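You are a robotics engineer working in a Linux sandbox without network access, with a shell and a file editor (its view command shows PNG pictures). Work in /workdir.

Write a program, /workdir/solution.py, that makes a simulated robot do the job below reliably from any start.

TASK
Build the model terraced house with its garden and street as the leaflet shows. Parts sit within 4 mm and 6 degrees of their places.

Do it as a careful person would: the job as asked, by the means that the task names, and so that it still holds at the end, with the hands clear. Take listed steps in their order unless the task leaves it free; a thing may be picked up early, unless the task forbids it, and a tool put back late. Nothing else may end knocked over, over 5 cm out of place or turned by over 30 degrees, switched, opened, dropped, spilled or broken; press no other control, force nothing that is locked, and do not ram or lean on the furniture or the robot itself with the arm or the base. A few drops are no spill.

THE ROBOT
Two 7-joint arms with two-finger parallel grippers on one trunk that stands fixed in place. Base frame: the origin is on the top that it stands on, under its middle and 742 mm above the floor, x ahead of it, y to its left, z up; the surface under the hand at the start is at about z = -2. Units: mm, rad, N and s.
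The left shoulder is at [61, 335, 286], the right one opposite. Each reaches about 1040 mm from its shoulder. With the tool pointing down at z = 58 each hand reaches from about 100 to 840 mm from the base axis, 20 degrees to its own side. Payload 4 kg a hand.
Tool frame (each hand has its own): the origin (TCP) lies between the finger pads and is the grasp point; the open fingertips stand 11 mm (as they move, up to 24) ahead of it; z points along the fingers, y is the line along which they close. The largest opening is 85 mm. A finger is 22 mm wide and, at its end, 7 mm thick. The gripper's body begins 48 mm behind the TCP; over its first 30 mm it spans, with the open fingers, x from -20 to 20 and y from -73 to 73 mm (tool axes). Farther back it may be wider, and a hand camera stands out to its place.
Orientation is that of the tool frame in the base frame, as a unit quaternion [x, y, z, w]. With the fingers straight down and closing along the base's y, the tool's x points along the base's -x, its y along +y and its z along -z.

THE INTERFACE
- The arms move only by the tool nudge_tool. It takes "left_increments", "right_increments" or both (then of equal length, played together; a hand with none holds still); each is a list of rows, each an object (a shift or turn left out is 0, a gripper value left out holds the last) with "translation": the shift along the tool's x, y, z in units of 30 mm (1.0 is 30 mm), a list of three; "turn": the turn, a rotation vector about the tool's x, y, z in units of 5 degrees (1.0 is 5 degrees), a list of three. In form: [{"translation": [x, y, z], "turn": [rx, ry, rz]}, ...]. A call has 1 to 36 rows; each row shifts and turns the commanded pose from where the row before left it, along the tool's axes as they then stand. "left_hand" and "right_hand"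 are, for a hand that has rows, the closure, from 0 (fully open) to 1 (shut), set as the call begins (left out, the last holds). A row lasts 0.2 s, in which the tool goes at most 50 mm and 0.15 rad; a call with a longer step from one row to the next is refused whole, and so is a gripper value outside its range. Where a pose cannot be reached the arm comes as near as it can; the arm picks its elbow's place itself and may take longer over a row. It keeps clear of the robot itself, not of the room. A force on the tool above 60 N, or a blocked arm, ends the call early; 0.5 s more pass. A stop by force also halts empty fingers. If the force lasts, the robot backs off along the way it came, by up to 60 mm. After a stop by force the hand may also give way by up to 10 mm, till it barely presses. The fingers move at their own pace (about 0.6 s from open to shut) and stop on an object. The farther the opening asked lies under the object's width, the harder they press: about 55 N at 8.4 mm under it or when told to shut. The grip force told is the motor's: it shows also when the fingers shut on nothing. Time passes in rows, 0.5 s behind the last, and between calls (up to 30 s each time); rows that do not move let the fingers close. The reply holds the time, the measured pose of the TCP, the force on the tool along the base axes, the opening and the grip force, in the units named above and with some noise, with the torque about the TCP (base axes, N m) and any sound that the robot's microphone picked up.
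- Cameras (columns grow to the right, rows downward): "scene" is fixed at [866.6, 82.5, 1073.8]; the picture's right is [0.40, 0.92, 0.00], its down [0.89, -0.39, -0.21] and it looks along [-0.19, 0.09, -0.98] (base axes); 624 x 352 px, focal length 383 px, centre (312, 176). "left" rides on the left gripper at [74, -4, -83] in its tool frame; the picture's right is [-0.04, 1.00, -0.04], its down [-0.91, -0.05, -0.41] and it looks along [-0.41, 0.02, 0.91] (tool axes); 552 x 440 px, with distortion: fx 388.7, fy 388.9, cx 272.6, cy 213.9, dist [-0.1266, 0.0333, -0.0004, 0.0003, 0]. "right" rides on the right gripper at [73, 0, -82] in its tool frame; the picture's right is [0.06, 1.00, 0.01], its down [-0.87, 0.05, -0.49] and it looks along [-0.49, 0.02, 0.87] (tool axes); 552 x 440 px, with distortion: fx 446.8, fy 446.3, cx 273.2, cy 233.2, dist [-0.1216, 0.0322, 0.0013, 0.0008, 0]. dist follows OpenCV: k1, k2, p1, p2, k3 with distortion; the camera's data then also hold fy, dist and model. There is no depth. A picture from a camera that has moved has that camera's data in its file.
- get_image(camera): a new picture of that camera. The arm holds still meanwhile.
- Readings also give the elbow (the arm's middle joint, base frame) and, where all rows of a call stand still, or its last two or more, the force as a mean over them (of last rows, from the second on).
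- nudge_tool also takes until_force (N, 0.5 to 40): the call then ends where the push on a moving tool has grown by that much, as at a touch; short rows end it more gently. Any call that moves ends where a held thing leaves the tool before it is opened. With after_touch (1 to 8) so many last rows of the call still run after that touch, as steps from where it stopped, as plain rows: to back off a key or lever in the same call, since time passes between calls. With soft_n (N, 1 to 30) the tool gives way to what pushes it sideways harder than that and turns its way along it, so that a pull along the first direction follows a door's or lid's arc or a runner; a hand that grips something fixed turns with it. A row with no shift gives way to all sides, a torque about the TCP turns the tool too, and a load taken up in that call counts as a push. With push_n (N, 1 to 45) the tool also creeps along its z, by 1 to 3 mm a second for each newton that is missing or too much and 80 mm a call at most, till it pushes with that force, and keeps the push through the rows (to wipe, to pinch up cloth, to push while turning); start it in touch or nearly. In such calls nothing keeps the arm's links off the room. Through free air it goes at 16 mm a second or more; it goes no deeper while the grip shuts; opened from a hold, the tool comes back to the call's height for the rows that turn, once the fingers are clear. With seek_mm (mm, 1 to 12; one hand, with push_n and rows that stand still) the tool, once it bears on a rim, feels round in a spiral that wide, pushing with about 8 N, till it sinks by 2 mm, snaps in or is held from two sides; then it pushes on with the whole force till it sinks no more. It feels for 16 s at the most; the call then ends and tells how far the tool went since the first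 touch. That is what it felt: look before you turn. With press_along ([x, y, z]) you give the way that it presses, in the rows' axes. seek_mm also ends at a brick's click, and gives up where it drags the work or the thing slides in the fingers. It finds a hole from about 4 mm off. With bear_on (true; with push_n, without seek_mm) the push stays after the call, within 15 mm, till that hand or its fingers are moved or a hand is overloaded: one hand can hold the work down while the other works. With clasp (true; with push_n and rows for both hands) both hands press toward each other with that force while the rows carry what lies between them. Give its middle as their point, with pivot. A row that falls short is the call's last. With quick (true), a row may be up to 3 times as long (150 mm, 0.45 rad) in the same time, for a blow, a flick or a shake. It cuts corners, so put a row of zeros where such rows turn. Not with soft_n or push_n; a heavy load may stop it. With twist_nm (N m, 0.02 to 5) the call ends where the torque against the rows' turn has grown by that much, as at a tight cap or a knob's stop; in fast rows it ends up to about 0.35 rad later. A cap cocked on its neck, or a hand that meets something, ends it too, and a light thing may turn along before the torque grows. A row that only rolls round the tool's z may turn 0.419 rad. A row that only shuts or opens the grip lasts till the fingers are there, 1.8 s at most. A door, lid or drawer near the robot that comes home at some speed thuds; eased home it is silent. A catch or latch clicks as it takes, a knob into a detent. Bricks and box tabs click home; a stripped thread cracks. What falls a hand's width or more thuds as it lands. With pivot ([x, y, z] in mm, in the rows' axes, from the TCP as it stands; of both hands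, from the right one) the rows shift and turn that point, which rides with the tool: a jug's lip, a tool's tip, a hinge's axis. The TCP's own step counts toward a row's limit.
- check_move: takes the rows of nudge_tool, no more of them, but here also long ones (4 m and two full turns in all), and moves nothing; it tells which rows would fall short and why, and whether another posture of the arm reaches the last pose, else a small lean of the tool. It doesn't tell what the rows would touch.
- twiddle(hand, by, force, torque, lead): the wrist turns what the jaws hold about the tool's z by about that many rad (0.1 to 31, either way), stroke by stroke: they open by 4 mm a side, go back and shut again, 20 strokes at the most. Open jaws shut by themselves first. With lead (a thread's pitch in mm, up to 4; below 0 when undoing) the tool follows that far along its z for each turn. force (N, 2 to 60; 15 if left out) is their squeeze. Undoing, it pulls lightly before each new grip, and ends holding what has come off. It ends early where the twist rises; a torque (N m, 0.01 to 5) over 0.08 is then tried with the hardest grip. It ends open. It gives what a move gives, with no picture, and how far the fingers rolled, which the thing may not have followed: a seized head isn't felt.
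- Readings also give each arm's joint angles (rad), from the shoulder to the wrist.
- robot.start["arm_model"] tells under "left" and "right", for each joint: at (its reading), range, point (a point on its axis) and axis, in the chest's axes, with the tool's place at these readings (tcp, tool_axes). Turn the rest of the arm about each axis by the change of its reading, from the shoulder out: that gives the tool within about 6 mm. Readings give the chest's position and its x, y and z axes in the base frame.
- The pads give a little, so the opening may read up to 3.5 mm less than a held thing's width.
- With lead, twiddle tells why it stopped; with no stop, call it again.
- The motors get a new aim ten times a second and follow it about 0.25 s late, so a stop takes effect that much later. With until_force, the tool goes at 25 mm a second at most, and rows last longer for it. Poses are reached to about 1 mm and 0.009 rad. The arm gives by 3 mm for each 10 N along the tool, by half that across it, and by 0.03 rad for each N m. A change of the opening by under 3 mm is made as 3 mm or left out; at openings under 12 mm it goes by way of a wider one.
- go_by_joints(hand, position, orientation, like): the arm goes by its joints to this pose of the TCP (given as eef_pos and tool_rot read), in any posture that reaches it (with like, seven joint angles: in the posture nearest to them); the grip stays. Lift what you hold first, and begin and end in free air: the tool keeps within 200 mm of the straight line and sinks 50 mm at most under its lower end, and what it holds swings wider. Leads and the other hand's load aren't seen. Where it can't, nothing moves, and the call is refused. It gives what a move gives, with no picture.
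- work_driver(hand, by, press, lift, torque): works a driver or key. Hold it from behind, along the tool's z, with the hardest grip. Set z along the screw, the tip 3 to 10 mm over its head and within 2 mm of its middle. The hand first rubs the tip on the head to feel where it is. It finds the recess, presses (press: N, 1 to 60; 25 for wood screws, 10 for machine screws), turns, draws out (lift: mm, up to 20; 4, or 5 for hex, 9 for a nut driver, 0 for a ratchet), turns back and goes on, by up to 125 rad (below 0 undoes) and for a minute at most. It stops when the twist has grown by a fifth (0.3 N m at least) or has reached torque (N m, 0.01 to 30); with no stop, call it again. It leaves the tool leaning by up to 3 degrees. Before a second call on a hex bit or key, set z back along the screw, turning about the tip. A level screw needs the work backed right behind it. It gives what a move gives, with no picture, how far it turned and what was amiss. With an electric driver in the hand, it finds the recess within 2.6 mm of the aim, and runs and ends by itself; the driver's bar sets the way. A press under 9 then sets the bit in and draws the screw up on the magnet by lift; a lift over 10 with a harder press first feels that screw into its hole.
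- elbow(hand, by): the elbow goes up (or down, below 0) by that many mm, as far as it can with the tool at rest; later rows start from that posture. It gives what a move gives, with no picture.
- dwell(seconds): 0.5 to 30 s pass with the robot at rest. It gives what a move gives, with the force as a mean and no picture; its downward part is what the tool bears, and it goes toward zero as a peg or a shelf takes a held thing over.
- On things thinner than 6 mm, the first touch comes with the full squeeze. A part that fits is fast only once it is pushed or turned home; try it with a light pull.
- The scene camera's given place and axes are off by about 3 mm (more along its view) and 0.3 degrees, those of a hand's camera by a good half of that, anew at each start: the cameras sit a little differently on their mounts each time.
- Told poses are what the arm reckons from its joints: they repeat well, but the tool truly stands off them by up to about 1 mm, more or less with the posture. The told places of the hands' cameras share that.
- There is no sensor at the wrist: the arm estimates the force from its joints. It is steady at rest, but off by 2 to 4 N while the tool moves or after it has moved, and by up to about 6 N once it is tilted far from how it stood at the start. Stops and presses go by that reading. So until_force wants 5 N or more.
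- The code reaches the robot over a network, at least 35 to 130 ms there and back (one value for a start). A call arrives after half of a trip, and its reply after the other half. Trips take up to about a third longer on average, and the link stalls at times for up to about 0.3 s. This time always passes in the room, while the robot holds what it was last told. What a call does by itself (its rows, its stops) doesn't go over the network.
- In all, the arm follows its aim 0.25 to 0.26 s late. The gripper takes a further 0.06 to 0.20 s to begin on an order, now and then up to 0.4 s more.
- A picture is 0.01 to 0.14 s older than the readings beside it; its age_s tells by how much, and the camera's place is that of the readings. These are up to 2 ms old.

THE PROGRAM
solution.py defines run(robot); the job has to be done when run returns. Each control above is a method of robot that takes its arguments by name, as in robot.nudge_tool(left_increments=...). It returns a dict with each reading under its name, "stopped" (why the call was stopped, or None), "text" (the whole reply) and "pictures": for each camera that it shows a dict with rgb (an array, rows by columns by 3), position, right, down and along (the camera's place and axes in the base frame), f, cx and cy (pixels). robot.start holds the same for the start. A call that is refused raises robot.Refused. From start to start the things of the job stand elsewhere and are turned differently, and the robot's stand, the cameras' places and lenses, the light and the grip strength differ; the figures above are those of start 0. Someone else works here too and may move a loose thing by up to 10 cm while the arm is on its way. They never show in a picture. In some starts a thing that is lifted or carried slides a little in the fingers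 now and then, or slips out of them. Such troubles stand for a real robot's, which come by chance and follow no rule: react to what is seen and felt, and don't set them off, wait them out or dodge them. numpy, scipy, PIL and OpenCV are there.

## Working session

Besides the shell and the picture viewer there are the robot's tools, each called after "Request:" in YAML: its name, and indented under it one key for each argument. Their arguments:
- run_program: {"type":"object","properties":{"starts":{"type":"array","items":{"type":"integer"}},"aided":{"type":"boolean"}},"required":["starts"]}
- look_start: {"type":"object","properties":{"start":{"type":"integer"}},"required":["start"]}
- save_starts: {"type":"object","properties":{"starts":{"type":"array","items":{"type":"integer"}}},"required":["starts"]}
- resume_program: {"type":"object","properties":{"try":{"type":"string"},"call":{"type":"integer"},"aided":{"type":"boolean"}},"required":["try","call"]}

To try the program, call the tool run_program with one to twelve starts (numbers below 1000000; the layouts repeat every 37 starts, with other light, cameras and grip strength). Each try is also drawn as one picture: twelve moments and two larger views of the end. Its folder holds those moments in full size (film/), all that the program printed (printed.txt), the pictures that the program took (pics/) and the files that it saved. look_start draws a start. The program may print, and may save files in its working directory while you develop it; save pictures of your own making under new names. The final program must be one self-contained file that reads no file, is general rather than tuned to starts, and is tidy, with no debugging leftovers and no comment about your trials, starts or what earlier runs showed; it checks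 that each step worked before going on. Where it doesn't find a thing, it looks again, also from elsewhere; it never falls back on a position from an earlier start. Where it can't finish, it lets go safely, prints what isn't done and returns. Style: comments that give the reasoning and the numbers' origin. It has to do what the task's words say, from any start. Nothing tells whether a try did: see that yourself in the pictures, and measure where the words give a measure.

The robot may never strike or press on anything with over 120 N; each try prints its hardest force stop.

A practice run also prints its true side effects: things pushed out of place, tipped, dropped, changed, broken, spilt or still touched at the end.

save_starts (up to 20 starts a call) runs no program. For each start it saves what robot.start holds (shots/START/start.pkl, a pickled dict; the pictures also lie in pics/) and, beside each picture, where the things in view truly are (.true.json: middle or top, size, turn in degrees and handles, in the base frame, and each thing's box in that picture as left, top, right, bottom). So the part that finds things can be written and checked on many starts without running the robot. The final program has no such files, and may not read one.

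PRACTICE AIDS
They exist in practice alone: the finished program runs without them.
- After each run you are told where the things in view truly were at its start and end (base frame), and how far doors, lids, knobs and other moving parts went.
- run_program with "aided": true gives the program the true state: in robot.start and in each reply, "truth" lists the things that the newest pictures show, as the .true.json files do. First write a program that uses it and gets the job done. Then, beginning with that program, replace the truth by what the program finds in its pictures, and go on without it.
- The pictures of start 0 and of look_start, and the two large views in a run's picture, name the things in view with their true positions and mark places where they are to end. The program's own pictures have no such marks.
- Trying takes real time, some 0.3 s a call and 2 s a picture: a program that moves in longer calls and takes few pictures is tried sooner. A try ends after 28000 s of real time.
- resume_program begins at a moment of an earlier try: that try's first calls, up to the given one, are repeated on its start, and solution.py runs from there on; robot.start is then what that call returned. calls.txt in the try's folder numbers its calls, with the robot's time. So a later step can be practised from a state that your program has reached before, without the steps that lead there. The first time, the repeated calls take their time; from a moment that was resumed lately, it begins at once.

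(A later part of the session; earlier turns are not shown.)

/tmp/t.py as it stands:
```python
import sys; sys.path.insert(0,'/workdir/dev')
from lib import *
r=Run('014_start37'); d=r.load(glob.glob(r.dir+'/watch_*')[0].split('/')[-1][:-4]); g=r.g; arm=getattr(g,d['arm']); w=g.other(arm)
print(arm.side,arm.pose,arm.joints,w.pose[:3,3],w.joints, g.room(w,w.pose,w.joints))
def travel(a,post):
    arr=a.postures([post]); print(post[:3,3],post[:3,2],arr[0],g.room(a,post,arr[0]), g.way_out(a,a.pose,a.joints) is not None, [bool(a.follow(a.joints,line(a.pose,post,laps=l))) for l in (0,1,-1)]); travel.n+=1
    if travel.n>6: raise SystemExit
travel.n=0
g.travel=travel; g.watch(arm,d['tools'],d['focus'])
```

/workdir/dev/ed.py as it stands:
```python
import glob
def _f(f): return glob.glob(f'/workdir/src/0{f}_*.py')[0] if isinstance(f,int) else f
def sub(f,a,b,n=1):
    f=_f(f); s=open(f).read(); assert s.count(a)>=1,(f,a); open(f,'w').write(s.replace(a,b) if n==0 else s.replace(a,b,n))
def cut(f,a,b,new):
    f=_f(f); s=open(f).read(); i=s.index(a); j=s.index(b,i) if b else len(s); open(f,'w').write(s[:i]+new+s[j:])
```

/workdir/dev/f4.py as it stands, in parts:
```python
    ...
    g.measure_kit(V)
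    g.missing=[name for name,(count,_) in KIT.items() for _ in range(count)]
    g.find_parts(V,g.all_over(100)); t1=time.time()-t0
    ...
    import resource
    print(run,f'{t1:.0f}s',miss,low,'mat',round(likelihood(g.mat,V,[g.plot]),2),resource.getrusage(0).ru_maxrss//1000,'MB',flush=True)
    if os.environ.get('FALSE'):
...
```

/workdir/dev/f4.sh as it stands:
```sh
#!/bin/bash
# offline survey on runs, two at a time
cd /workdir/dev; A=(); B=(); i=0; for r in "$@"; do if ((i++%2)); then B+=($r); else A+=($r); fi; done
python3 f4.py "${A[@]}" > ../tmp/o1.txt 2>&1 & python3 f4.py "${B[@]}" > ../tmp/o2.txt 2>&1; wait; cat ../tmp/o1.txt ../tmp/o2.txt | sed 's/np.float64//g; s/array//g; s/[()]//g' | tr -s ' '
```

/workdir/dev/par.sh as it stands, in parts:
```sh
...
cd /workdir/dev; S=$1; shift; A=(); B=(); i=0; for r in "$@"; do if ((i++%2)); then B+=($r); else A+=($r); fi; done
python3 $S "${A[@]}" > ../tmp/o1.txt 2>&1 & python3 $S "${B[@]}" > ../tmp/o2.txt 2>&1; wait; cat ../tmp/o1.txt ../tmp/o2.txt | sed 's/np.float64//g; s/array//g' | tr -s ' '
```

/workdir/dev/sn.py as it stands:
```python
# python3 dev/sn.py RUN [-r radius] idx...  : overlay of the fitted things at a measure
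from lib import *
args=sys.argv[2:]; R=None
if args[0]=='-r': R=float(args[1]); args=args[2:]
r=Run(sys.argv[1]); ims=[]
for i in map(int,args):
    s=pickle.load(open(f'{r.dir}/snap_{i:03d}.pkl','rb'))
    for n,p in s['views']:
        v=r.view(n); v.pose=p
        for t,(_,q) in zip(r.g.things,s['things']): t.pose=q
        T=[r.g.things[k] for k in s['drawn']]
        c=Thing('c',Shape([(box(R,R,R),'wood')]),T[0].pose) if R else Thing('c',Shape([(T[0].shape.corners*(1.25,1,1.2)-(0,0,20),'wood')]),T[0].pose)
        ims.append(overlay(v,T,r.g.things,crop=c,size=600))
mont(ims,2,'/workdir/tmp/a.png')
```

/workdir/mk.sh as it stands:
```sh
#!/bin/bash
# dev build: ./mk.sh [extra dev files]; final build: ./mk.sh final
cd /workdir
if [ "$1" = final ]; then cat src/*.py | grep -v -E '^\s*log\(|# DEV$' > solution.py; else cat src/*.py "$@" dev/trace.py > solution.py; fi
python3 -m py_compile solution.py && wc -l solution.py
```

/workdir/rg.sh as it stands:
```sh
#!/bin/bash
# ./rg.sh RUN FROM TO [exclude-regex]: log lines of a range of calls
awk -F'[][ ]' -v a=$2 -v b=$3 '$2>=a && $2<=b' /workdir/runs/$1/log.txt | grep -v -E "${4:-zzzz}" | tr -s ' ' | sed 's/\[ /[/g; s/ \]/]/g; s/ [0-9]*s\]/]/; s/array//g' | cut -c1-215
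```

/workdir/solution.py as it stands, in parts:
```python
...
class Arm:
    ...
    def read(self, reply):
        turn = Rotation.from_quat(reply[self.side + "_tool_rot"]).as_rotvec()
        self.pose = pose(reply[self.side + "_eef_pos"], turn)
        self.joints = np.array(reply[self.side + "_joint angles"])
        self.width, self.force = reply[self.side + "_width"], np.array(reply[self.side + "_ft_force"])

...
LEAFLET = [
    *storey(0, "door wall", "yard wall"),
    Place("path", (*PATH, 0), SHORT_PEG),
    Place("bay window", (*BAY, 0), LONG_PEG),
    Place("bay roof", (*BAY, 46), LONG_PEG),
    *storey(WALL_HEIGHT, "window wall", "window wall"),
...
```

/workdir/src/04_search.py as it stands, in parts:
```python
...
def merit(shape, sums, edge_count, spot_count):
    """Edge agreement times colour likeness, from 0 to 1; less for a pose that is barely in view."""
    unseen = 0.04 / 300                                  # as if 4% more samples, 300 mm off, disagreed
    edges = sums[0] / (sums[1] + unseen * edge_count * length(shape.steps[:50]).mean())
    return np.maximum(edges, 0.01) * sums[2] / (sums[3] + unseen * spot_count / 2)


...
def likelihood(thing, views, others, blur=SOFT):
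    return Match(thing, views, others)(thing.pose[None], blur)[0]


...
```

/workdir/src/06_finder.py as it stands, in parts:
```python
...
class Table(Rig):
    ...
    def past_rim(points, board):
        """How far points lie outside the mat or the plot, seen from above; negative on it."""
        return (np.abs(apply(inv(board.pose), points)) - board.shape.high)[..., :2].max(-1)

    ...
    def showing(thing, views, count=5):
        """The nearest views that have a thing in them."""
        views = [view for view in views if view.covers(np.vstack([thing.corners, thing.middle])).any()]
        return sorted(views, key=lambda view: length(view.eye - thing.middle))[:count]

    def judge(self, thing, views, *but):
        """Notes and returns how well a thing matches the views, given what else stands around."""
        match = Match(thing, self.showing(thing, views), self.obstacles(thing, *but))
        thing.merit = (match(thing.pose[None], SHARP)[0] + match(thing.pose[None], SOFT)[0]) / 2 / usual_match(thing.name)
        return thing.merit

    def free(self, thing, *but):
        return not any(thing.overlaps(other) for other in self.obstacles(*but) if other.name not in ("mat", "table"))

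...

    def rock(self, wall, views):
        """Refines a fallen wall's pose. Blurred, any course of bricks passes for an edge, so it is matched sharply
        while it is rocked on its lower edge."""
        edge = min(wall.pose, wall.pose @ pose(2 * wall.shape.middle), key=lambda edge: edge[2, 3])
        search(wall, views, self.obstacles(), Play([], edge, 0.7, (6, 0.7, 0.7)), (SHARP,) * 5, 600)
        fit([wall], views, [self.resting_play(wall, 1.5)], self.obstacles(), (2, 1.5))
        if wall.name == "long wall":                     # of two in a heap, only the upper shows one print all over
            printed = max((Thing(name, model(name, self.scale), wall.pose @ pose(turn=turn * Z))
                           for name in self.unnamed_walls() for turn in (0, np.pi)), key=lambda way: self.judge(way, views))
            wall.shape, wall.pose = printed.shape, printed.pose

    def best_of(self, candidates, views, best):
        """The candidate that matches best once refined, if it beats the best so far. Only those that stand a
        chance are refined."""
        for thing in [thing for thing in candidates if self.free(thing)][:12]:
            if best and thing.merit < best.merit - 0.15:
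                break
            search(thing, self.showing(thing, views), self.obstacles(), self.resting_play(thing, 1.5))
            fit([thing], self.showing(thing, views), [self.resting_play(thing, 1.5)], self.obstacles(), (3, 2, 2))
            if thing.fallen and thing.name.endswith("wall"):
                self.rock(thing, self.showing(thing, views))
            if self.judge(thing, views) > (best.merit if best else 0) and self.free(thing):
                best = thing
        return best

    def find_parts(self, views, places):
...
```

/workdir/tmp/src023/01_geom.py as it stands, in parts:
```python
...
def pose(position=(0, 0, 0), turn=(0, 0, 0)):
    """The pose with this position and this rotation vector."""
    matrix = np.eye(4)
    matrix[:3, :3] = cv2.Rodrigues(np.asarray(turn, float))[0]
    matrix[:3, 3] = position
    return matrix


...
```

```bash
cd /workdir/dev; python3 - <<'E'
from ed import *
sub(6,'''            if thing.fallen and thing.name.endswith("wall"):
                self.rock(thing, self.showing(thing, views))
            if self.judge(thing, views) > (best.merit if best else 0) and self.free(thing):
''','''            if thing.fallen and thing.name.endswith("wall"):
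                self.judge_fallen_wall(thing, self.showing(thing, views))
            else:
                self.judge(thing, views)
            if thing.merit > (best.merit if best else 0) and self.free(thing):
''')
sub(6,'''    def rock(self, wall, views):
        """Refines a fallen wall's pose. Blurred, any course of bricks passes for an edge, so it is matched sharply
        while it is rocked on its lower edge."""''','''    def judge_fallen_wall(self, wall, views):
        """Refines a fallen wall's pose, and notes its merit. Blurred, any course of bricks passes for an edge, so
        the wall is matched sharply while it is rocked on its lower edge."""''')
sub(6,'''            wall.shape, wall.pose = printed.shape, printed.pose
''','''            wall.shape, wall.pose = printed.shape, printed.pose
        # Off the mat, the table's grain and the floor's pattern give some match by chance.
        wall.merit = self.judge(wall, views) * (0.8 if self.past_rim(wall.middle, self.mat) > 25 else 1)
''')
sub('f4.py',"    g.missing=[name for","    lm=likelihood(g.mat,V,[g.plot])\n    g.missing=[name for")
sub('f4.py',"round(likelihood(g.mat,V,[g.plot]),2)","round(lm,2)")
E
cat topple.py; cat ../tmp/t.py; cat ../rs.sh; time ./f4.sh 025_start1{2,4,5,6,7,8} 025_start2{0,1} | cut -c1-200
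```

```text
# dev: topple some parts on purpose, to practise the recovery
_take=Handler.take; _done=set(); _K=[0,0]
def _take2(self,arm,part,stance):
    k=_K[0]
    if k in _done or k not in TOPPLE(self) or part.pose[2,2]<0.9: return _take(self,arm,part,stance)
    pegged=part.name in ('pillar box','tree','lamp')
    _done.add(k); self.LIFT=16.0 if pegged else 8.0 if 'wall' in part.name else 10.0
    try: _take(self,arm,part,stance)
    finally: del self.LIFT
    if pegged:
        d=self.mat.pose[:3,0]*22; T=pose(-d)@arm.pose; self.move(arm,line(arm.pose,T,8)+line(T,raised(T,-8),4),until_force=8)
    P=arm.pose@arm.hold; rnd=np.random.default_rng(int(abs(P[0,3])*10))
    ax=P[:3,0] if 'wall' in part.name or part.name=='railing' else arm.pose[:3,1]
    ang={'pot':45,'pillar box':32,'tree':20,'lamp':20,'railing':42}.get(part.name,8)
    Ts=[pose(P[:3,3]+(0 if 'wall' in part.name else 8)*Z,s*ang*DEG*ax)@pose(-P[:3,3])@arm.pose for s in rnd.permutation([-1,1])]
    T=max(Ts,key=lambda T:(arm.hand(T).gap(self.obstacles(),2)>1)+0.5*(arm.stretch(T)<0))
    self.move(arm,line(arm.pose,T,5)+[T],until_force=8); arm.unload(); self.set_width(arm,stance.opening)
    self.move(arm,line(arm.pose,raised(arm.pose,40),20)); log('TOPPLED')
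    raise Mishap('toppled on purpose')
Handler.take=_take2
_step=Builder.step; _rec=Builder.recover
def _rec2(self,place):
    _K[1]+=1
    if _K[1]>4: raise Unfinished('dev limit')
    _rec(self,place)
def _step2(self,place,strayed=None):
    _K[:]=LEAFLET.index(place),0
    try: _step(self,place,strayed)
    except Unfinished as e:
        log('GAVE UP',place.name,e); print('gave up',place.name)
        if _K[0]<13: raise
        self.empty_hands()
Builder.step=_step2; Builder.recover=_rec2
TOPPLE=lambda g:(13,15+int(g.scale*1e4)%2,17,18,19)
#!/bin/bash
# ./rs.sh RUN CALL [dev files]: build a solution that resumes from step_CALL.pkl of that run
cd /workdir; R=$1; C=$2; shift; shift
python3 - <<PY
import base64,re
src=open('dev/lib.py').read(); a=src.index('def restore'); b=src.index('class Run')
blob=base64.b64encode(open('runs/$R/step_$C.pkl','rb').read())
open('tmp/resume.py','w').write('\n'+src[a:b]+f'''
def _survey(self):
    import base64,pickle
    restore(self,pickle.loads(base64.b64decode({blob!r}))); _S['c']+=$C
    for a in self.arms: a.read(self.robot.start)
Table.survey=_survey
_init=Rig.__init__
def _rig(self,robot):
    for c in ('left','right'): robot.start['pictures'][c]=robot.get_image(camera=c)['pictures'][c]
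    _pk.dump(robot.start,open('start.pkl','wb'))
    _init(self,robot)
Rig.__init__=_rig
''')
PY
./mk.sh tmp/resume.py "$@"
025_start12 87s [] ['railing', [717., 130., 15.], 0.83] mat 0.48 333 MB
025_start15 100s [] ['path', [686., 548., 0.], 0.87] mat 0.47 363 MB
025_start17 87s [] ['pot', [667., 62., 15.], 0.87] mat 0.52 384 MB
025_start20 96s [] ['railing', [732., 353., 13.], 0.87] mat 0.52 384 MB
{'roof': 1.02, 1.12, 'long wall': 0.98, 1.09, 'plain wall': 0.97, 1.19, 'bay window': 0.9, 1.07, 'bay roof': 1.04, 1.18, 'railing': 0.83, 1.0, 'pillar box': 1.18, 1.32, 'stack': 1.02, 1.14, 'path': 0.
025_start14 89s [] ['pot', [ 748., -204., 14.], 0.87] mat 0.49 333 MB
025_start16 84s [] [] mat 0.55 354 MB
025_start18 78s [] [] mat 0.46 370 MB
025_start21 101s [] [] mat 0.46 378 MB
{'roof': 1.03, 1.14, 'long wall': 0.93, 1.11, 'plain wall': 0.99, 1.18, 'bay window': 0.92, 1.05, 'bay roof': 1.06, 1.13, 'railing': 0.92, 1.07, 'pillar box': 1.13, 1.3, 'stack': 0.97, 1.1, 'path': 0.
real	6m11.804s
user	12m0.940s
sys	0m0.850s
```

```bash
cd /workdir; cat > tmp/t.py <<'E'
TOPPLE=lambda g:[(0,2,7,9),(1,3,8,9),(0,2,3,10)][int(g.scale*1e4)%3]
del LEAFLET[11:]
E
./mk.sh dev/topple.py tmp/t.py; python3 -c "import ast;ast.parse(open('solution.py').read())"
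```

```text
2314 solution.py
```

Request:
run_program:
  starts: [49,50,51,52,53,54,55,56]

```text
start 49: the program ran to its end; ended at 1780 s after 1145 calls; force stops 0; side effects: none; picture: runs/026_start49/film.png
truly, at the start (base frame, mm): model house plot middle [517.0, 88.0, 70.0], turned 169.0 degrees; yard wall middle [567.0, -136.0, 32.0], turned -96.0 degrees; front door wall middle [391.0, -130.0, 32.0], turned 91.0 degrees; two window wall middle [634.0, -151.0, 32.0], turned 86.0 degrees; two window wall middle [463.0, -127.0, 32.0], turned -96.0 degrees; plain brick wall middle [550.0, -292.0, 32.0], turned -87.0 degrees; plain brick wall middle [582.0, -310.0, 32.0], turned -90.0 degrees; plain brick wall middle [371.0, -284.0, 32.0], turned -85.0 degrees; plain brick wall middle [436.0, -294.0, 32.0], turned -98.0 degrees; bay window middle [683.0, 64.0, 22.0], turned -105.0 degrees; bay roof middle [625.0, 329.0, 5.0], turned -12.0 degrees; slate roof middle [436.0, 304.0, 42.0], turned -15.0 degrees; chimney stack middle [615.0, 379.0, 11.0], turned -129.0 degrees; chimney pot middle [652.0, -263.0, 9.0], turned -64.0 degrees; chimney pot middle [658.0, 271.0, 9.0], turned 71.0 degrees; tiled path middle [690.0, 543.0, -3.0], turned -74.0 degrees
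truly, at the end (base frame, mm): model house plot middle [517.0, 88.0, 70.0], turned 169.0 degrees; yard wall middle [500.0, 1.0, 43.0], turned -11.0 degrees; front door wall middle [519.0, 97.0, 43.0], turned 169.0 degrees; two window wall middle [634.0, -151.0, 32.0], turned 86.0 degrees; two window wall middle [463.0, -127.0, 32.0], turned -96.0 degrees; plain brick wall middle [603.0, -311.0, 19.0], turned -7.0 degrees; plain brick wall middle [624.0, -301.0, 11.0], turned -84.0 degrees; plain brick wall middle [577.0, 35.0, 43.0], turned 79.0 degrees; plain brick wall middle [441.0, 63.0, 43.0], turned -101.0 degrees; bay roof middle [495.0, 118.0, 62.0], turned 169.0 degrees; slate roof middle [436.0, 304.0, 42.0], turned -15.0 degrees; chimney stack middle [615.0, 379.0, 11.0], turned -129.0 degrees; chimney pot middle [658.0, -259.0, 9.0], turned -63.0 degrees; tiled path middle [557.0, 116.0, 16.0], turned 169.0 degrees; garden railing middle [716.0, 129.0, 15.0], turned 162.0 degrees; garden railing middle [667.0, 223.0, 15.0], turned -118.0 degrees
gave up plain wall
Not finished: dev limit. Not in place: plain wall, plain wall, window wall, window wall.
real 2346 cpu 550 sim 1780 pics 234

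start 50: the program ran to its end; ended at 1602 s after 1007 calls; force stops 0; side effects: none; picture: runs/026_start50/film.png
truly, at the start (base frame, mm): model house plot middle [468.0, 62.0, 69.0], turned 96.0 degrees; yard wall middle [546.0, -162.0, 31.0], turned -93.0 degrees; front door wall middle [464.0, -159.0, 31.0], turned 89.0 degrees; two window wall middle [394.0, -159.0, 31.0], turned -90.0 degrees; two window wall middle [589.0, -166.0, 31.0], turned 98.0 degrees; plain brick wall middle [553.0, -292.0, 31.0], turned -91.0 degrees; plain brick wall middle [604.0, -301.0, 31.0], turned -90.0 degrees; plain brick wall middle [381.0, -286.0, 31.0], turned -91.0 degrees; plain brick wall middle [478.0, -286.0, 31.0], turned -90.0 degrees; bay window middle [666.0, 369.0, 22.0], turned 104.0 degrees; bay roof middle [545.0, 290.0, 5.0], turned -164.0 degrees; slate roof middle [349.0, 315.0, 41.0], turned -60.0 degrees; chimney stack middle [531.0, 395.0, 11.0], turned -154.0 degrees; chimney pot middle [527.0, 219.0, 9.0], turned 154.0 degrees; chimney pot middle [485.0, 317.0, 9.0], turned -39.0 degrees; tiled path middle [473.0, 553.0, -4.0], turned -4.0 degrees
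truly, at the end (base frame, mm): model house plot middle [471.0, 63.0, 69.0], turned 96.0 degrees; yard wall middle [384.0, 54.0, 42.0], turned -84.0 degrees; front door wall middle [480.0, 64.0, 42.0], turned 96.0 degrees; two window wall middle [480.0, 64.0, 105.0], turned -84.0 degrees; two window wall middle [385.0, 53.0, 105.0], turned -84.0 degrees; plain brick wall middle [440.0, -8.0, 105.0], turned 6.0 degrees; plain brick wall middle [425.0, 126.0, 42.0], turned -174.0 degrees; plain brick wall middle [426.0, 125.0, 105.0], turned 6.0 degrees; plain brick wall middle [440.0, -8.0, 42.0], turned -174.0 degrees; bay window middle [493.0, 91.0, 33.0], turned 96.0 degrees; bay roof middle [494.0, 92.0, 61.0], turned 96.0 degrees; slate roof middle [351.0, 314.0, 41.0], turned -60.0 degrees; chimney stack middle [531.0, 396.0, 11.0], turned -154.0 degrees; chimney pot middle [529.0, 220.0, 9.0], turned 155.0 degrees; tiled path middle [509.0, 34.0, 16.0], turned 96.0 degrees; garden railing middle [660.0, 285.0, 14.0], turned -95.0 degrees
The house is built.
real 2114 cpu 330 sim 1602 pics 200

start 51: the program ran to its end; ended at 1567 s after 954 calls; force stops 0; side effects: none; picture: runs/026_start51/film.png
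truly, at the start (base frame, mm): model house plot middle [560.0, 70.0, 75.0], turned 91.0 degrees; yard wall middle [452.0, -149.0, 37.0], turned -78.0 degrees; front door wall middle [613.0, -142.0, 37.0], turned 91.0 degrees; two window wall middle [526.0, -155.0, 37.0], turned -80.0 degrees; two window wall middle [671.0, -117.0, 37.0], turned -99.0 degrees; plain brick wall middle [615.0, -286.0, 37.0], turned -89.0 degrees; plain brick wall middle [666.0, -282.0, 37.0], turned -80.0 degrees; plain brick wall middle [474.0, -289.0, 37.0], turned -89.0 degrees; plain brick wall middle [545.0, -288.0, 37.0], turned -89.0 degrees; bay window middle [608.0, 231.0, 27.0], turned 57.0 degrees; bay roof middle [717.0, 133.0, 10.0], turned -87.0 degrees; slate roof middle [405.0, 355.0, 45.0], turned -176.0 degrees; chimney stack middle [554.0, 408.0, 17.0], turned -174.0 degrees; chimney pot middle [747.0, -203.0, 14.0], turned -13.0 degrees; chimney pot middle [641.0, 262.0, 14.0], turned 136.0 degrees; tiled path middle [573.0, 528.0, 2.0], turned -157.0 degrees
truly, at the end (base frame, mm): model house plot middle [560.0, 70.0, 75.0], turned 91.0 degrees; yard wall middle [473.0, 68.0, 48.0], turned -89.0 degrees; front door wall middle [570.0, 70.0, 48.0], turned 91.0 degrees; two window wall middle [472.0, 68.0, 112.0], turned -89.0 degrees; two window wall middle [570.0, 70.0, 112.0], turned 91.0 degrees; plain brick wall middle [520.0, 138.0, 112.0], turned -179.0 degrees; plain brick wall middle [522.0, 0.0, 112.0], turned -179.0 degrees; plain brick wall middle [520.0, 138.0, 48.0], turned -179.0 degrees; plain brick wall middle [523.0, 0.0, 48.0], turned -179.0 degrees; bay window middle [584.0, 96.0, 39.0], turned 91.0 degrees; bay roof middle [585.0,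 96.0, 67.0], turned 91.0 degrees; slate roof middle [404.0, 355.0, 45.0], turned -176.0 degrees; chimney stack middle [554.0, 408.0, 17.0], turned -174.0 degrees; chimney pot middle [747.0, -203.0, 14.0], turned -13.0 degrees; chimney pot middle [641.0, 262.0, 14.0], turned 136.0 degrees; tiled path middle [595.0, 38.0, 21.0], turned 91.0 degrees
The house is built.
real 2127 cpu 298 sim 1567 pics 195

start 52: the program ran to its end; ended at 1300 s after 844 calls; force stops 0; side effects: none; picture: runs/026_start52/film.png
truly, at the start (base frame, mm): model house plot middle [489.0, 118.0, 67.0], turned 87.0 degrees; yard wall middle [588.0, -104.0, 29.0], turned -93.0 degrees; front door wall middle [391.0, -80.0, 29.0], turned 85.0 degrees; two window wall middle [504.0, -99.0, 29.0], turned 80.0 degrees; two window wall middle [425.0, -86.0, 29.0], turned -89.0 degrees; plain brick wall middle [498.0, -217.0, 29.0], turned -110.0 degrees; plain brick wall middle [563.0, -261.0, 29.0], turned -86.0 degrees; plain brick wall middle [352.0, -227.0, 29.0], turned -90.0 degrees; plain brick wall middle [415.0, -233.0, 29.0], turned -86.0 degrees; bay window middle [392.0, 502.0, 20.0], turned -79.0 degrees; bay roof middle [642.0, 297.0, 3.0], turned 21.0 degrees; slate roof middle [427.0, 337.0, 40.0], turned -8.0 degrees; chimney stack middle [549.0, 507.0, 9.0], turned 172.0 degrees; chimney pot middle [624.0, 241.0, 7.0], turned 10.0 degrees; chimney pot middle [617.0, 76.0, 7.0], turned -78.0 degrees; tiled path middle [685.0, 547.0, 0.0], turned -49.0 degrees
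truly, at the end (base frame, mm): model house plot middle [488.0, 120.0, 67.0], turned 87.0 degrees; yard wall middle [401.0, 125.0, 41.0], turned 87.0 degrees; front door wall middle [498.0, 119.0, 41.0], turned 87.0 degrees; two window wall middle [497.0, 119.0, 104.0], turned 87.0 degrees; two window wall middle [401.0, 125.0, 104.0], turned 87.0 degrees; plain brick wall middle [453.0, 190.0, 41.0], turned -3.0 degrees; plain brick wall middle [445.0, 54.0, 41.0], turned 177.0 degrees; plain brick wall middle [454.0, 190.0, 104.0], turned -3.0 degrees; plain brick wall middle [446.0, 54.0, 104.0], turned 177.0 degrees; bay window middle [515.0, 144.0, 32.0], turned 87.0 degrees; bay roof middle [515.0, 145.0, 60.0], turned 87.0 degrees; slate roof middle [426.0, 339.0, 40.0], turned -8.0 degrees; chimney stack middle [549.0, 509.0, 9.0], turned 172.0 degrees; chimney pot middle [624.0, 243.0, 7.0], turned 10.0 degrees; chimney pot middle [617.0, 78.0, 7.0], turned -78.0 degrees; tiled path middle [521.0, 85.0, 14.0], turned 87.0 degrees
The house is built.
real 1842 cpu 235 sim 1300 pics 172

start 53: the program ran to its end; ended at 3522 s after 2315 calls; force stops 0; side effects: none; picture: runs/026_start53/film.png
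truly, at the start (base frame, mm): model house plot middle [518.0, 49.0, 71.0], turned 74.0 degrees; yard wall middle [429.0, -130.0, 34.0], turned -97.0 degrees; front door wall middle [527.0, -152.0, 34.0], turned -110.0 degrees; two window wall middle [601.0, -147.0, 34.0], turned -106.0 degrees; two window wall middle [482.0, -155.0, 34.0], turned -96.0 degrees; plain brick wall middle [513.0, -291.0, 34.0], turned -83.0 degrees; plain brick wall middle [582.0, -302.0, 34.0], turned -86.0 degrees; plain brick wall middle [423.0, -262.0, 34.0], turned -95.0 degrees; plain brick wall middle [467.0, -297.0, 34.0], turned -97.0 degrees; bay window middle [692.0, 28.0, 25.0], turned 70.0 degrees; bay roof middle [612.0, 328.0, 8.0], turned -136.0 degrees; slate roof middle [484.0, 290.0, 44.0], turned -84.0 degrees; chimney stack middle [619.0, 386.0, 14.0], turned -22.0 degrees; chimney pot middle [688.0, 138.0, 12.0], turned -18.0 degrees; chimney pot middle [701.0, 243.0, 12.0], turned -48.0 degrees; tiled path middle [661.0, 515.0, 0.0], turned 57.0 degrees
truly, at the end (base frame, mm): model house plot middle [519.0, 49.0, 71.0], turned 74.0 degrees; yard wall middle [437.0, 73.0, 45.0], turned -106.0 degrees; front door wall middle [528.0, 47.0, 45.0], turned 74.0 degrees; two window wall middle [436.0, 73.0, 107.0], turned 74.0 degrees; two window wall middle [529.0, 47.0, 107.0], turned 74.0 degrees; plain brick wall middle [500.0, 125.0, 107.0], turned 164.0 degrees; plain brick wall middle [500.0, 124.0, 45.0], turned -16.0 degrees; plain brick wall middle [464.0, -5.0, 107.0], turned 164.0 degrees; bay window middle [550.0, 68.0, 36.0], turned 74.0 degrees; bay roof middle [551.0, 68.0, 63.0], turned 73.0 degrees; slate roof middle [468.0, 301.0, 44.0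], turned 74.0 degrees; chimney stack middle [619.0, 386.0, 14.0], turned -22.0 degrees; tiled path middle [543.0, 8.0, 19.0], turned -105.0 degrees; garden railing middle [688.0, 182.0, 18.0], turned -39.0 degrees; garden railing middle [703.0, 342.0, 18.0], turned 162.0 degrees; street lamp middle [517.0, 447.0, 41.0], turned 132.0 degrees
gave up path
Not finished: dev limit. Not in place: path.
real 3944 cpu 790 sim 3522 pics 490

start 54: the program ran to its end; ended at 1423 s after 898 calls; force stops 0; side effects: none; picture: runs/026_start54/film.png
truly, at the start (base frame, mm): model house plot middle [474.0, 54.0, 73.0], turned 75.0 degrees; yard wall middle [415.0, -165.0, 37.0], turned -92.0 degrees; front door wall middle [359.0, -148.0, 37.0], turned 82.0 degrees; two window wall middle [574.0, -174.0, 37.0], turned 84.0 degrees; two window wall middle [489.0, -163.0, 37.0], turned -105.0 degrees; plain brick wall middle [513.0, -302.0, 37.0], turned -97.0 degrees; plain brick wall middle [572.0, -304.0, 37.0], turned -94.0 degrees; plain brick wall middle [380.0, -284.0, 37.0], turned -94.0 degrees; plain brick wall middle [428.0, -297.0, 37.0], turned 83.0 degrees; bay window middle [621.0, -33.0, 28.0], turned 132.0 degrees; bay roof middle [487.0, 209.0, 12.0], turned 39.0 degrees; slate roof middle [377.0, 309.0, 46.0], turned 168.0 degrees; chimney stack middle [591.0, 404.0, 18.0], turned 61.0 degrees; chimney pot middle [471.0, -108.0, 16.0], turned 90.0 degrees; chimney pot middle [666.0, 62.0, 16.0], turned -45.0 degrees; tiled path middle [607.0, 483.0, 4.0], turned -102.0 degrees
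truly, at the end (base frame, mm): model house plot middle [476.0, 55.0, 73.0], turned 75.0 degrees; yard wall middle [396.0, 76.0, 48.0], turned 75.0 degrees; front door wall middle [485.0, 53.0, 48.0], turned 75.0 degrees; two window wall middle [395.0, 75.0, 108.0], turned -105.0 degrees; two window wall middle [486.0, 52.0, 108.0], turned -105.0 degrees; plain brick wall middle [424.0, 2.0, 48.0], turned -15.0 degrees; plain brick wall middle [456.0, 127.0, 48.0], turned 165.0 degrees; plain brick wall middle [424.0, 1.0, 108.0], turned 165.0 degrees; plain brick wall middle [457.0, 126.0, 108.0], turned -14.0 degrees; bay window middle [505.0, 73.0, 39.0], turned 75.0 degrees; bay roof middle [505.0, 73.0, 66.0], turned 75.0 degrees; slate roof middle [378.0, 309.0, 46.0], turned 169.0 degrees; chimney stack middle [592.0, 405.0, 18.0], turned 61.0 degrees; chimney pot middle [473.0, -107.0, 16.0], turned 90.0 degrees; chimney pot middle [669.0, 63.0, 16.0], turned -45.0 degrees; tiled path middle [500.0, 16.0, 23.0], turned -105.0 degrees
The house is built.
real 1864 cpu 250 sim 1422 pics 186

start 55: the program ran to its end; ended at 1278 s after 816 calls; force stops 0; side effects: none; picture: runs/026_start55/film.png
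truly, at the start (base frame, mm): model house plot middle [552.0, 78.0, 69.0], turned 90.0 degrees; yard wall middle [518.0, -120.0, 31.0], turned -100.0 degrees; front door wall middle [603.0, -137.0, 31.0], turned 91.0 degrees; two window wall middle [442.0, -123.0, 31.0], turned -99.0 degrees; two window wall middle [686.0, -121.0, 31.0], turned 104.0 degrees; plain brick wall middle [606.0, -278.0, 31.0], turned -89.0 degrees; plain brick wall middle [654.0, -276.0, 31.0], turned -92.0 degrees; plain brick wall middle [468.0, -280.0, 31.0], turned -89.0 degrees; plain brick wall middle [517.0, -280.0, 31.0], turned -88.0 degrees; bay window middle [711.0, 205.0, 22.0], turned -97.0 degrees; bay roof middle [614.0, 335.0, 6.0], turned 173.0 degrees; slate roof middle [486.0, 292.0, 42.0], turned -95.0 degrees; chimney stack middle [547.0, 421.0, 12.0], turned 26.0 degrees; chimney pot middle [628.0, -210.0, 9.0], turned -22.0 degrees; chimney pot middle [636.0, -114.0, 9.0], turned 88.0 degrees; tiled path middle [741.0, 514.0, -3.0], turned -119.0 degrees
truly, at the end (base frame, mm): model house plot middle [553.0, 83.0, 69.0], turned 90.0 degrees; yard wall middle [467.0, 83.0, 43.0], turned -90.0 degrees; front door wall middle [563.0, 83.0, 43.0], turned 90.0 degrees; two window wall middle [468.0, 83.0, 105.0], turned 90.0 degrees; two window wall middle [563.0, 83.0, 105.0], turned 90.0 degrees; plain brick wall middle [516.0, 16.0, 43.0], turned 0.0 degrees; plain brick wall middle [515.0, 16.0, 105.0], turned -180.0 degrees; plain brick wall middle [515.0, 149.0, 105.0], turned -180.0 degrees; plain brick wall middle [514.0, 150.0, 43.0], turned 0.0 degrees; bay window middle [578.0, 109.0, 34.0], turned 89.0 degrees; bay roof middle [578.0, 108.0,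 61.0], turned 91.0 degrees; slate roof middle [486.0, 292.0, 42.0], turned -95.0 degrees; chimney stack middle [547.0, 421.0, 12.0], turned 26.0 degrees; chimney pot middle [628.0, -210.0, 9.0], turned -22.0 degrees; chimney pot middle [636.0, -114.0, 9.0], turned 88.0 degrees; tiled path middle [588.0, 51.0, 17.0], turned -90.0 degrees
The house is built.
real 1862 cpu 243 sim 1278 pics 160

start 56: the program ran to its end; ended at 1361 s after 887 calls; force stops 0; side effects: none; picture: runs/026_start56/film.png
truly, at the start (base frame, mm): model house plot middle [571.0, 50.0, 73.0], turned 80.0 degrees; yard wall middle [441.0, -142.0, 36.0], turned 87.0 degrees; front door wall middle [670.0, -155.0, 36.0], turned -90.0 degrees; two window wall middle [587.0, -151.0, 36.0], turned -99.0 degrees; two window wall middle [517.0, -160.0, 36.0], turned -83.0 degrees; plain brick wall middle [591.0, -269.0, 36.0], turned -102.0 degrees; plain brick wall middle [649.0, -304.0, 36.0], turned -79.0 degrees; plain brick wall middle [449.0, -285.0, 36.0], turned -86.0 degrees; plain brick wall middle [513.0, -302.0, 36.0], turned -97.0 degrees; bay window middle [733.0, 139.0, 27.0], turned -57.0 degrees; bay roof middle [627.0, 300.0, 10.0], turned 27.0 degrees; slate roof middle [411.0, 278.0, 45.0], turned 15.0 degrees; chimney stack middle [630.0, 412.0, 16.0], turned -2.0 degrees; chimney pot middle [623.0, -182.0, 14.0], turned -93.0 degrees; tiled path middle [488.0, 515.0, 2.0], turned -76.0 degrees; garden railing middle [661.0, 250.0, 20.0], turned 1.0 degrees
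truly, at the end (base frame, mm): model house plot middle [571.0, 50.0, 73.0], turned 80.0 degrees; yard wall middle [486.0, 65.0, 47.0], turned 80.0 degrees; front door wall middle [580.0, 48.0, 47.0], turned 80.0 degrees; two window wall middle [576.0, 283.0, 36.0], turned -100.0 degrees; two window wall middle [477.0, -61.0, 15.0], turned 172.0 degrees; plain brick wall middle [545.0, 122.0, 110.0], turned -10.0 degrees; plain brick wall middle [545.0, 123.0, 47.0], turned 170.0 degrees; plain brick wall middle [413.0, -286.0, 5.0], turned -85.0 degrees; plain brick wall middle [521.0, -9.0, 47.0], turned 170.0 degrees; bay window middle [599.0, 71.0, 38.0], turned 79.0 degrees; bay roof middle [600.0, 71.0, 66.0], turned 80.0 degrees; slate roof middle [411.0, 278.0, 45.0], turned 15.0 degrees; chimney stack middle [630.0, 412.0, 16.0], turned -2.0 degrees; chimney pot middle [623.0, -182.0, 14.0], turned -93.0 degrees; chimney pot middle [711.0, 237.0, 14.0], turned 145.0 degrees; tiled path middle [599.0, 12.0, 21.0], turned -100.0 degrees
gave up plain wall
Not finished: dev limit. Not in place: plain wall, window wall, window wall.
real 1825 cpu 317 sim 1361 pics 182
```

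```bash
cd /workdir; ./mk.sh; grep -E "MISHAP|GAVE" runs/026_*/log.txt | grep -v purpose | sed 's/runs.026_start//; s/.log.txt//; s/MISHAP //; s/ [0-9]*s\]/]/' | cut -c1-90; n=$(grep -m1 "== path" runs/026_start53/log.txt | tr -d '[' | cut -d' ' -f1); ./rg.sh 026_start53 $n $((n+130)) "walls" | sed 's/np.float64//g; s/ side \[[^]]*\]//'
```

```text
2278 solution.py
49:[532] the plain wall is not where it was
49:[537] the plain wall has slipped out
49:[777] the fingers did not get a proper hold of the plain wall
49:[949] the plain wall is not where it was
49:[1131] the plain wall is not where it was
49:[1131] GAVE UP plain wall dev limit
50:[365] the fingers did not get a proper hold of the yard wall
50:[484] the fingers did not get a proper hold of the yard wall
51:[712] the plain wall is not where it was
52:[208] the plain wall has slipped out
53:[457] the bay window is not where it was
53:[1439] no path is to be found
53:[1731] no path is to be found
53:[2022] no path is to be found
53:[2312] no path is to be found
53:[2312] GAVE UP path dev limit
56:[666] no hand can bring the plain wall to its place
56:[720] no hand can bring the plain wall to its place
56:[775] no hand can bring the plain wall to its place
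56:[830] no hand can bring the plain wall to its place
56:[885] no hand can bring the plain wall to its place
56:[885] GAVE UP plain wall dev limit
[387] == path
[391] review path 1.0 1.28 [0.46 -0.51 -0.03] 80
[391] plan left [661.11 515.4 0.53] w 25 tip [0. 8.13 2.06] cost 0.05 0.61 z [-0.08 0.02 -1.]
[396] hover 81 1.35 [-1.18 -0.57 0.] [-0. 0. -0.06]
[399] ground -0.2
[401] shut 24.8 24.8 [0.49 0.67 0.07]
[407] watch -2.06 [0. -296.7 119.87]
[410] measure 82 part [-0.55 0.26 0.02] [0. 0.01 -0.] host [0.15 -0.82 0.26] 0.08 g [0.96 0.85 0.86 0.17 0.17] m [0.58 0.37 0.59 0.44]
[413] measure 84 part [-0.71 0.31 0.01] [0.01 0.03 -0.] host [0.22 0.12 -0.17] 0.0 g [1.02 0.86 0.88 0.17 0.16] m [0.72 0.29 0.58 0.43]
[413] off [0.2 0.03 -0.4] [0.02 0.12 0.03]
[415] lower 14.0 left 0.3 [0.3 1. 0.2] [0.1 -0.2]
[419] in place path 86 0.96 [0.22 -0.23 0.05]
[424] == bay window
[428] review bay window 1.0 0.91 [-0.11 -0.45 0.03] 88
[428] shift bay window [416.48 -214.72 2.91] [0. 0. 1.] right
[435] hover 89 1.09 [-0.34 0.14 0.] [0. -0. -0.12]
[438] shut 22.7 22.9 [0.37 0.07 0.13]
[443] lower 20.8 left 0.1 [-0.8 -2.3 2.8] [0. -0.4]
[452] review bay window 1.0 0.9 [1.79 -0.23 0.33] 90
[452] plan right [416.48 -214.72 24.81] w 46 tip [-0. -6.35 22.3] cost 0.05 1.66 z [-0.17 0.05 -0.98]
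[457] hover 91 0.01 [-3.92 -1.22 0.] [0. 0. 0.34]
[457] MISHAP the bay window is not where it was
[481] house 92 0.51 [0.61 0.86 0.27]
[507] find bay window (([412.09, -177.24, 25.44]), ([0., 0., 1.]), 0.96)
[507] == bay window
[511] review plain wall 0.87 0.69 [-0.38 0.38 0.11] 103
[511] review bay window 1.0 0.96 [-0.41 0.41 0.42] 103
[511] plan left [412.09 -177.24 24.81] w 46 tip [0. -3.92 21.94] cost 0.2 1.86 z [-0.25 0.07 -0.97]
[516] hover 104 1.03 [-1.23 0.63 0.] [-0. -0. 0.03]
```

```bash
cd /workdir; ./rg.sh 026_start53 1000 1440 "walls|measure|off|watch|lower|shut|hover|ground" | sed 's/np.float64//g' | tail -32; i=$(grep "in place path" runs/026_start53/log.txt | sed -n 2p | awk '{print $6}'); cd dev; python3 sn.py 026_start53 -r 45 $i
```

```text
[1004] house 199 0.48 [0.27 -0.03 0.27]
[1004] in place path 199 0.31 [0.03 -1.3 1.07]
[1030] find path (([611.03, 46.98, 28.06]), ([1. , -0.04, -0.01]), 0.38)
[1052] find path (([415.55, 171.88, 14.14]), ([0.99, -0. , 0.15]), 0.61)
[1130] find path (([271.52, -206.38, 12.54]), ([-0.98, 0.02, -0.2]), 0.5)
[1130] == path
[1152] find path (([610.6 , 47.17, 26.65]), ([-0.99, 0.11, -0.]), 0.39)
[1174] find path (([415.26, 167.96, 16.29]), ([0.98, -0.15, 0.14]), 0.65)
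[1178] review path 1.0 0.01 [-0.36 0.72 -1.67] 243
[1200] find path (([328.2 , 124.4 , 18.02]), ([0.28, -0.96, 0.05]), 0.37)
[1223] find path (([323.23, 102.4 , 14.85]), ([-1. , 0.08, -0.04]), 0.36)
[1301] find path (([402.43, 69.4 , 14.13]), ([0.01, 1. , -0.06]), 0.48)
[1323] find path (([327.95, 125.61, 16.3]), ([0.17, -0.98, 0.06]), 0.4)
[1346] find path (([308.26, 13.09, 14.51]), ([0.38, -0.93, 0.01]), 0.41)
[1424] find path (([401.57, 63.37, 18.78]), ([0.13, -0.99, 0.06]), 0.56)
[1424] shift roof [468.12 304.09 2.91] [0. 0. 1.] left
[1439] MISHAP no path is to be found
```

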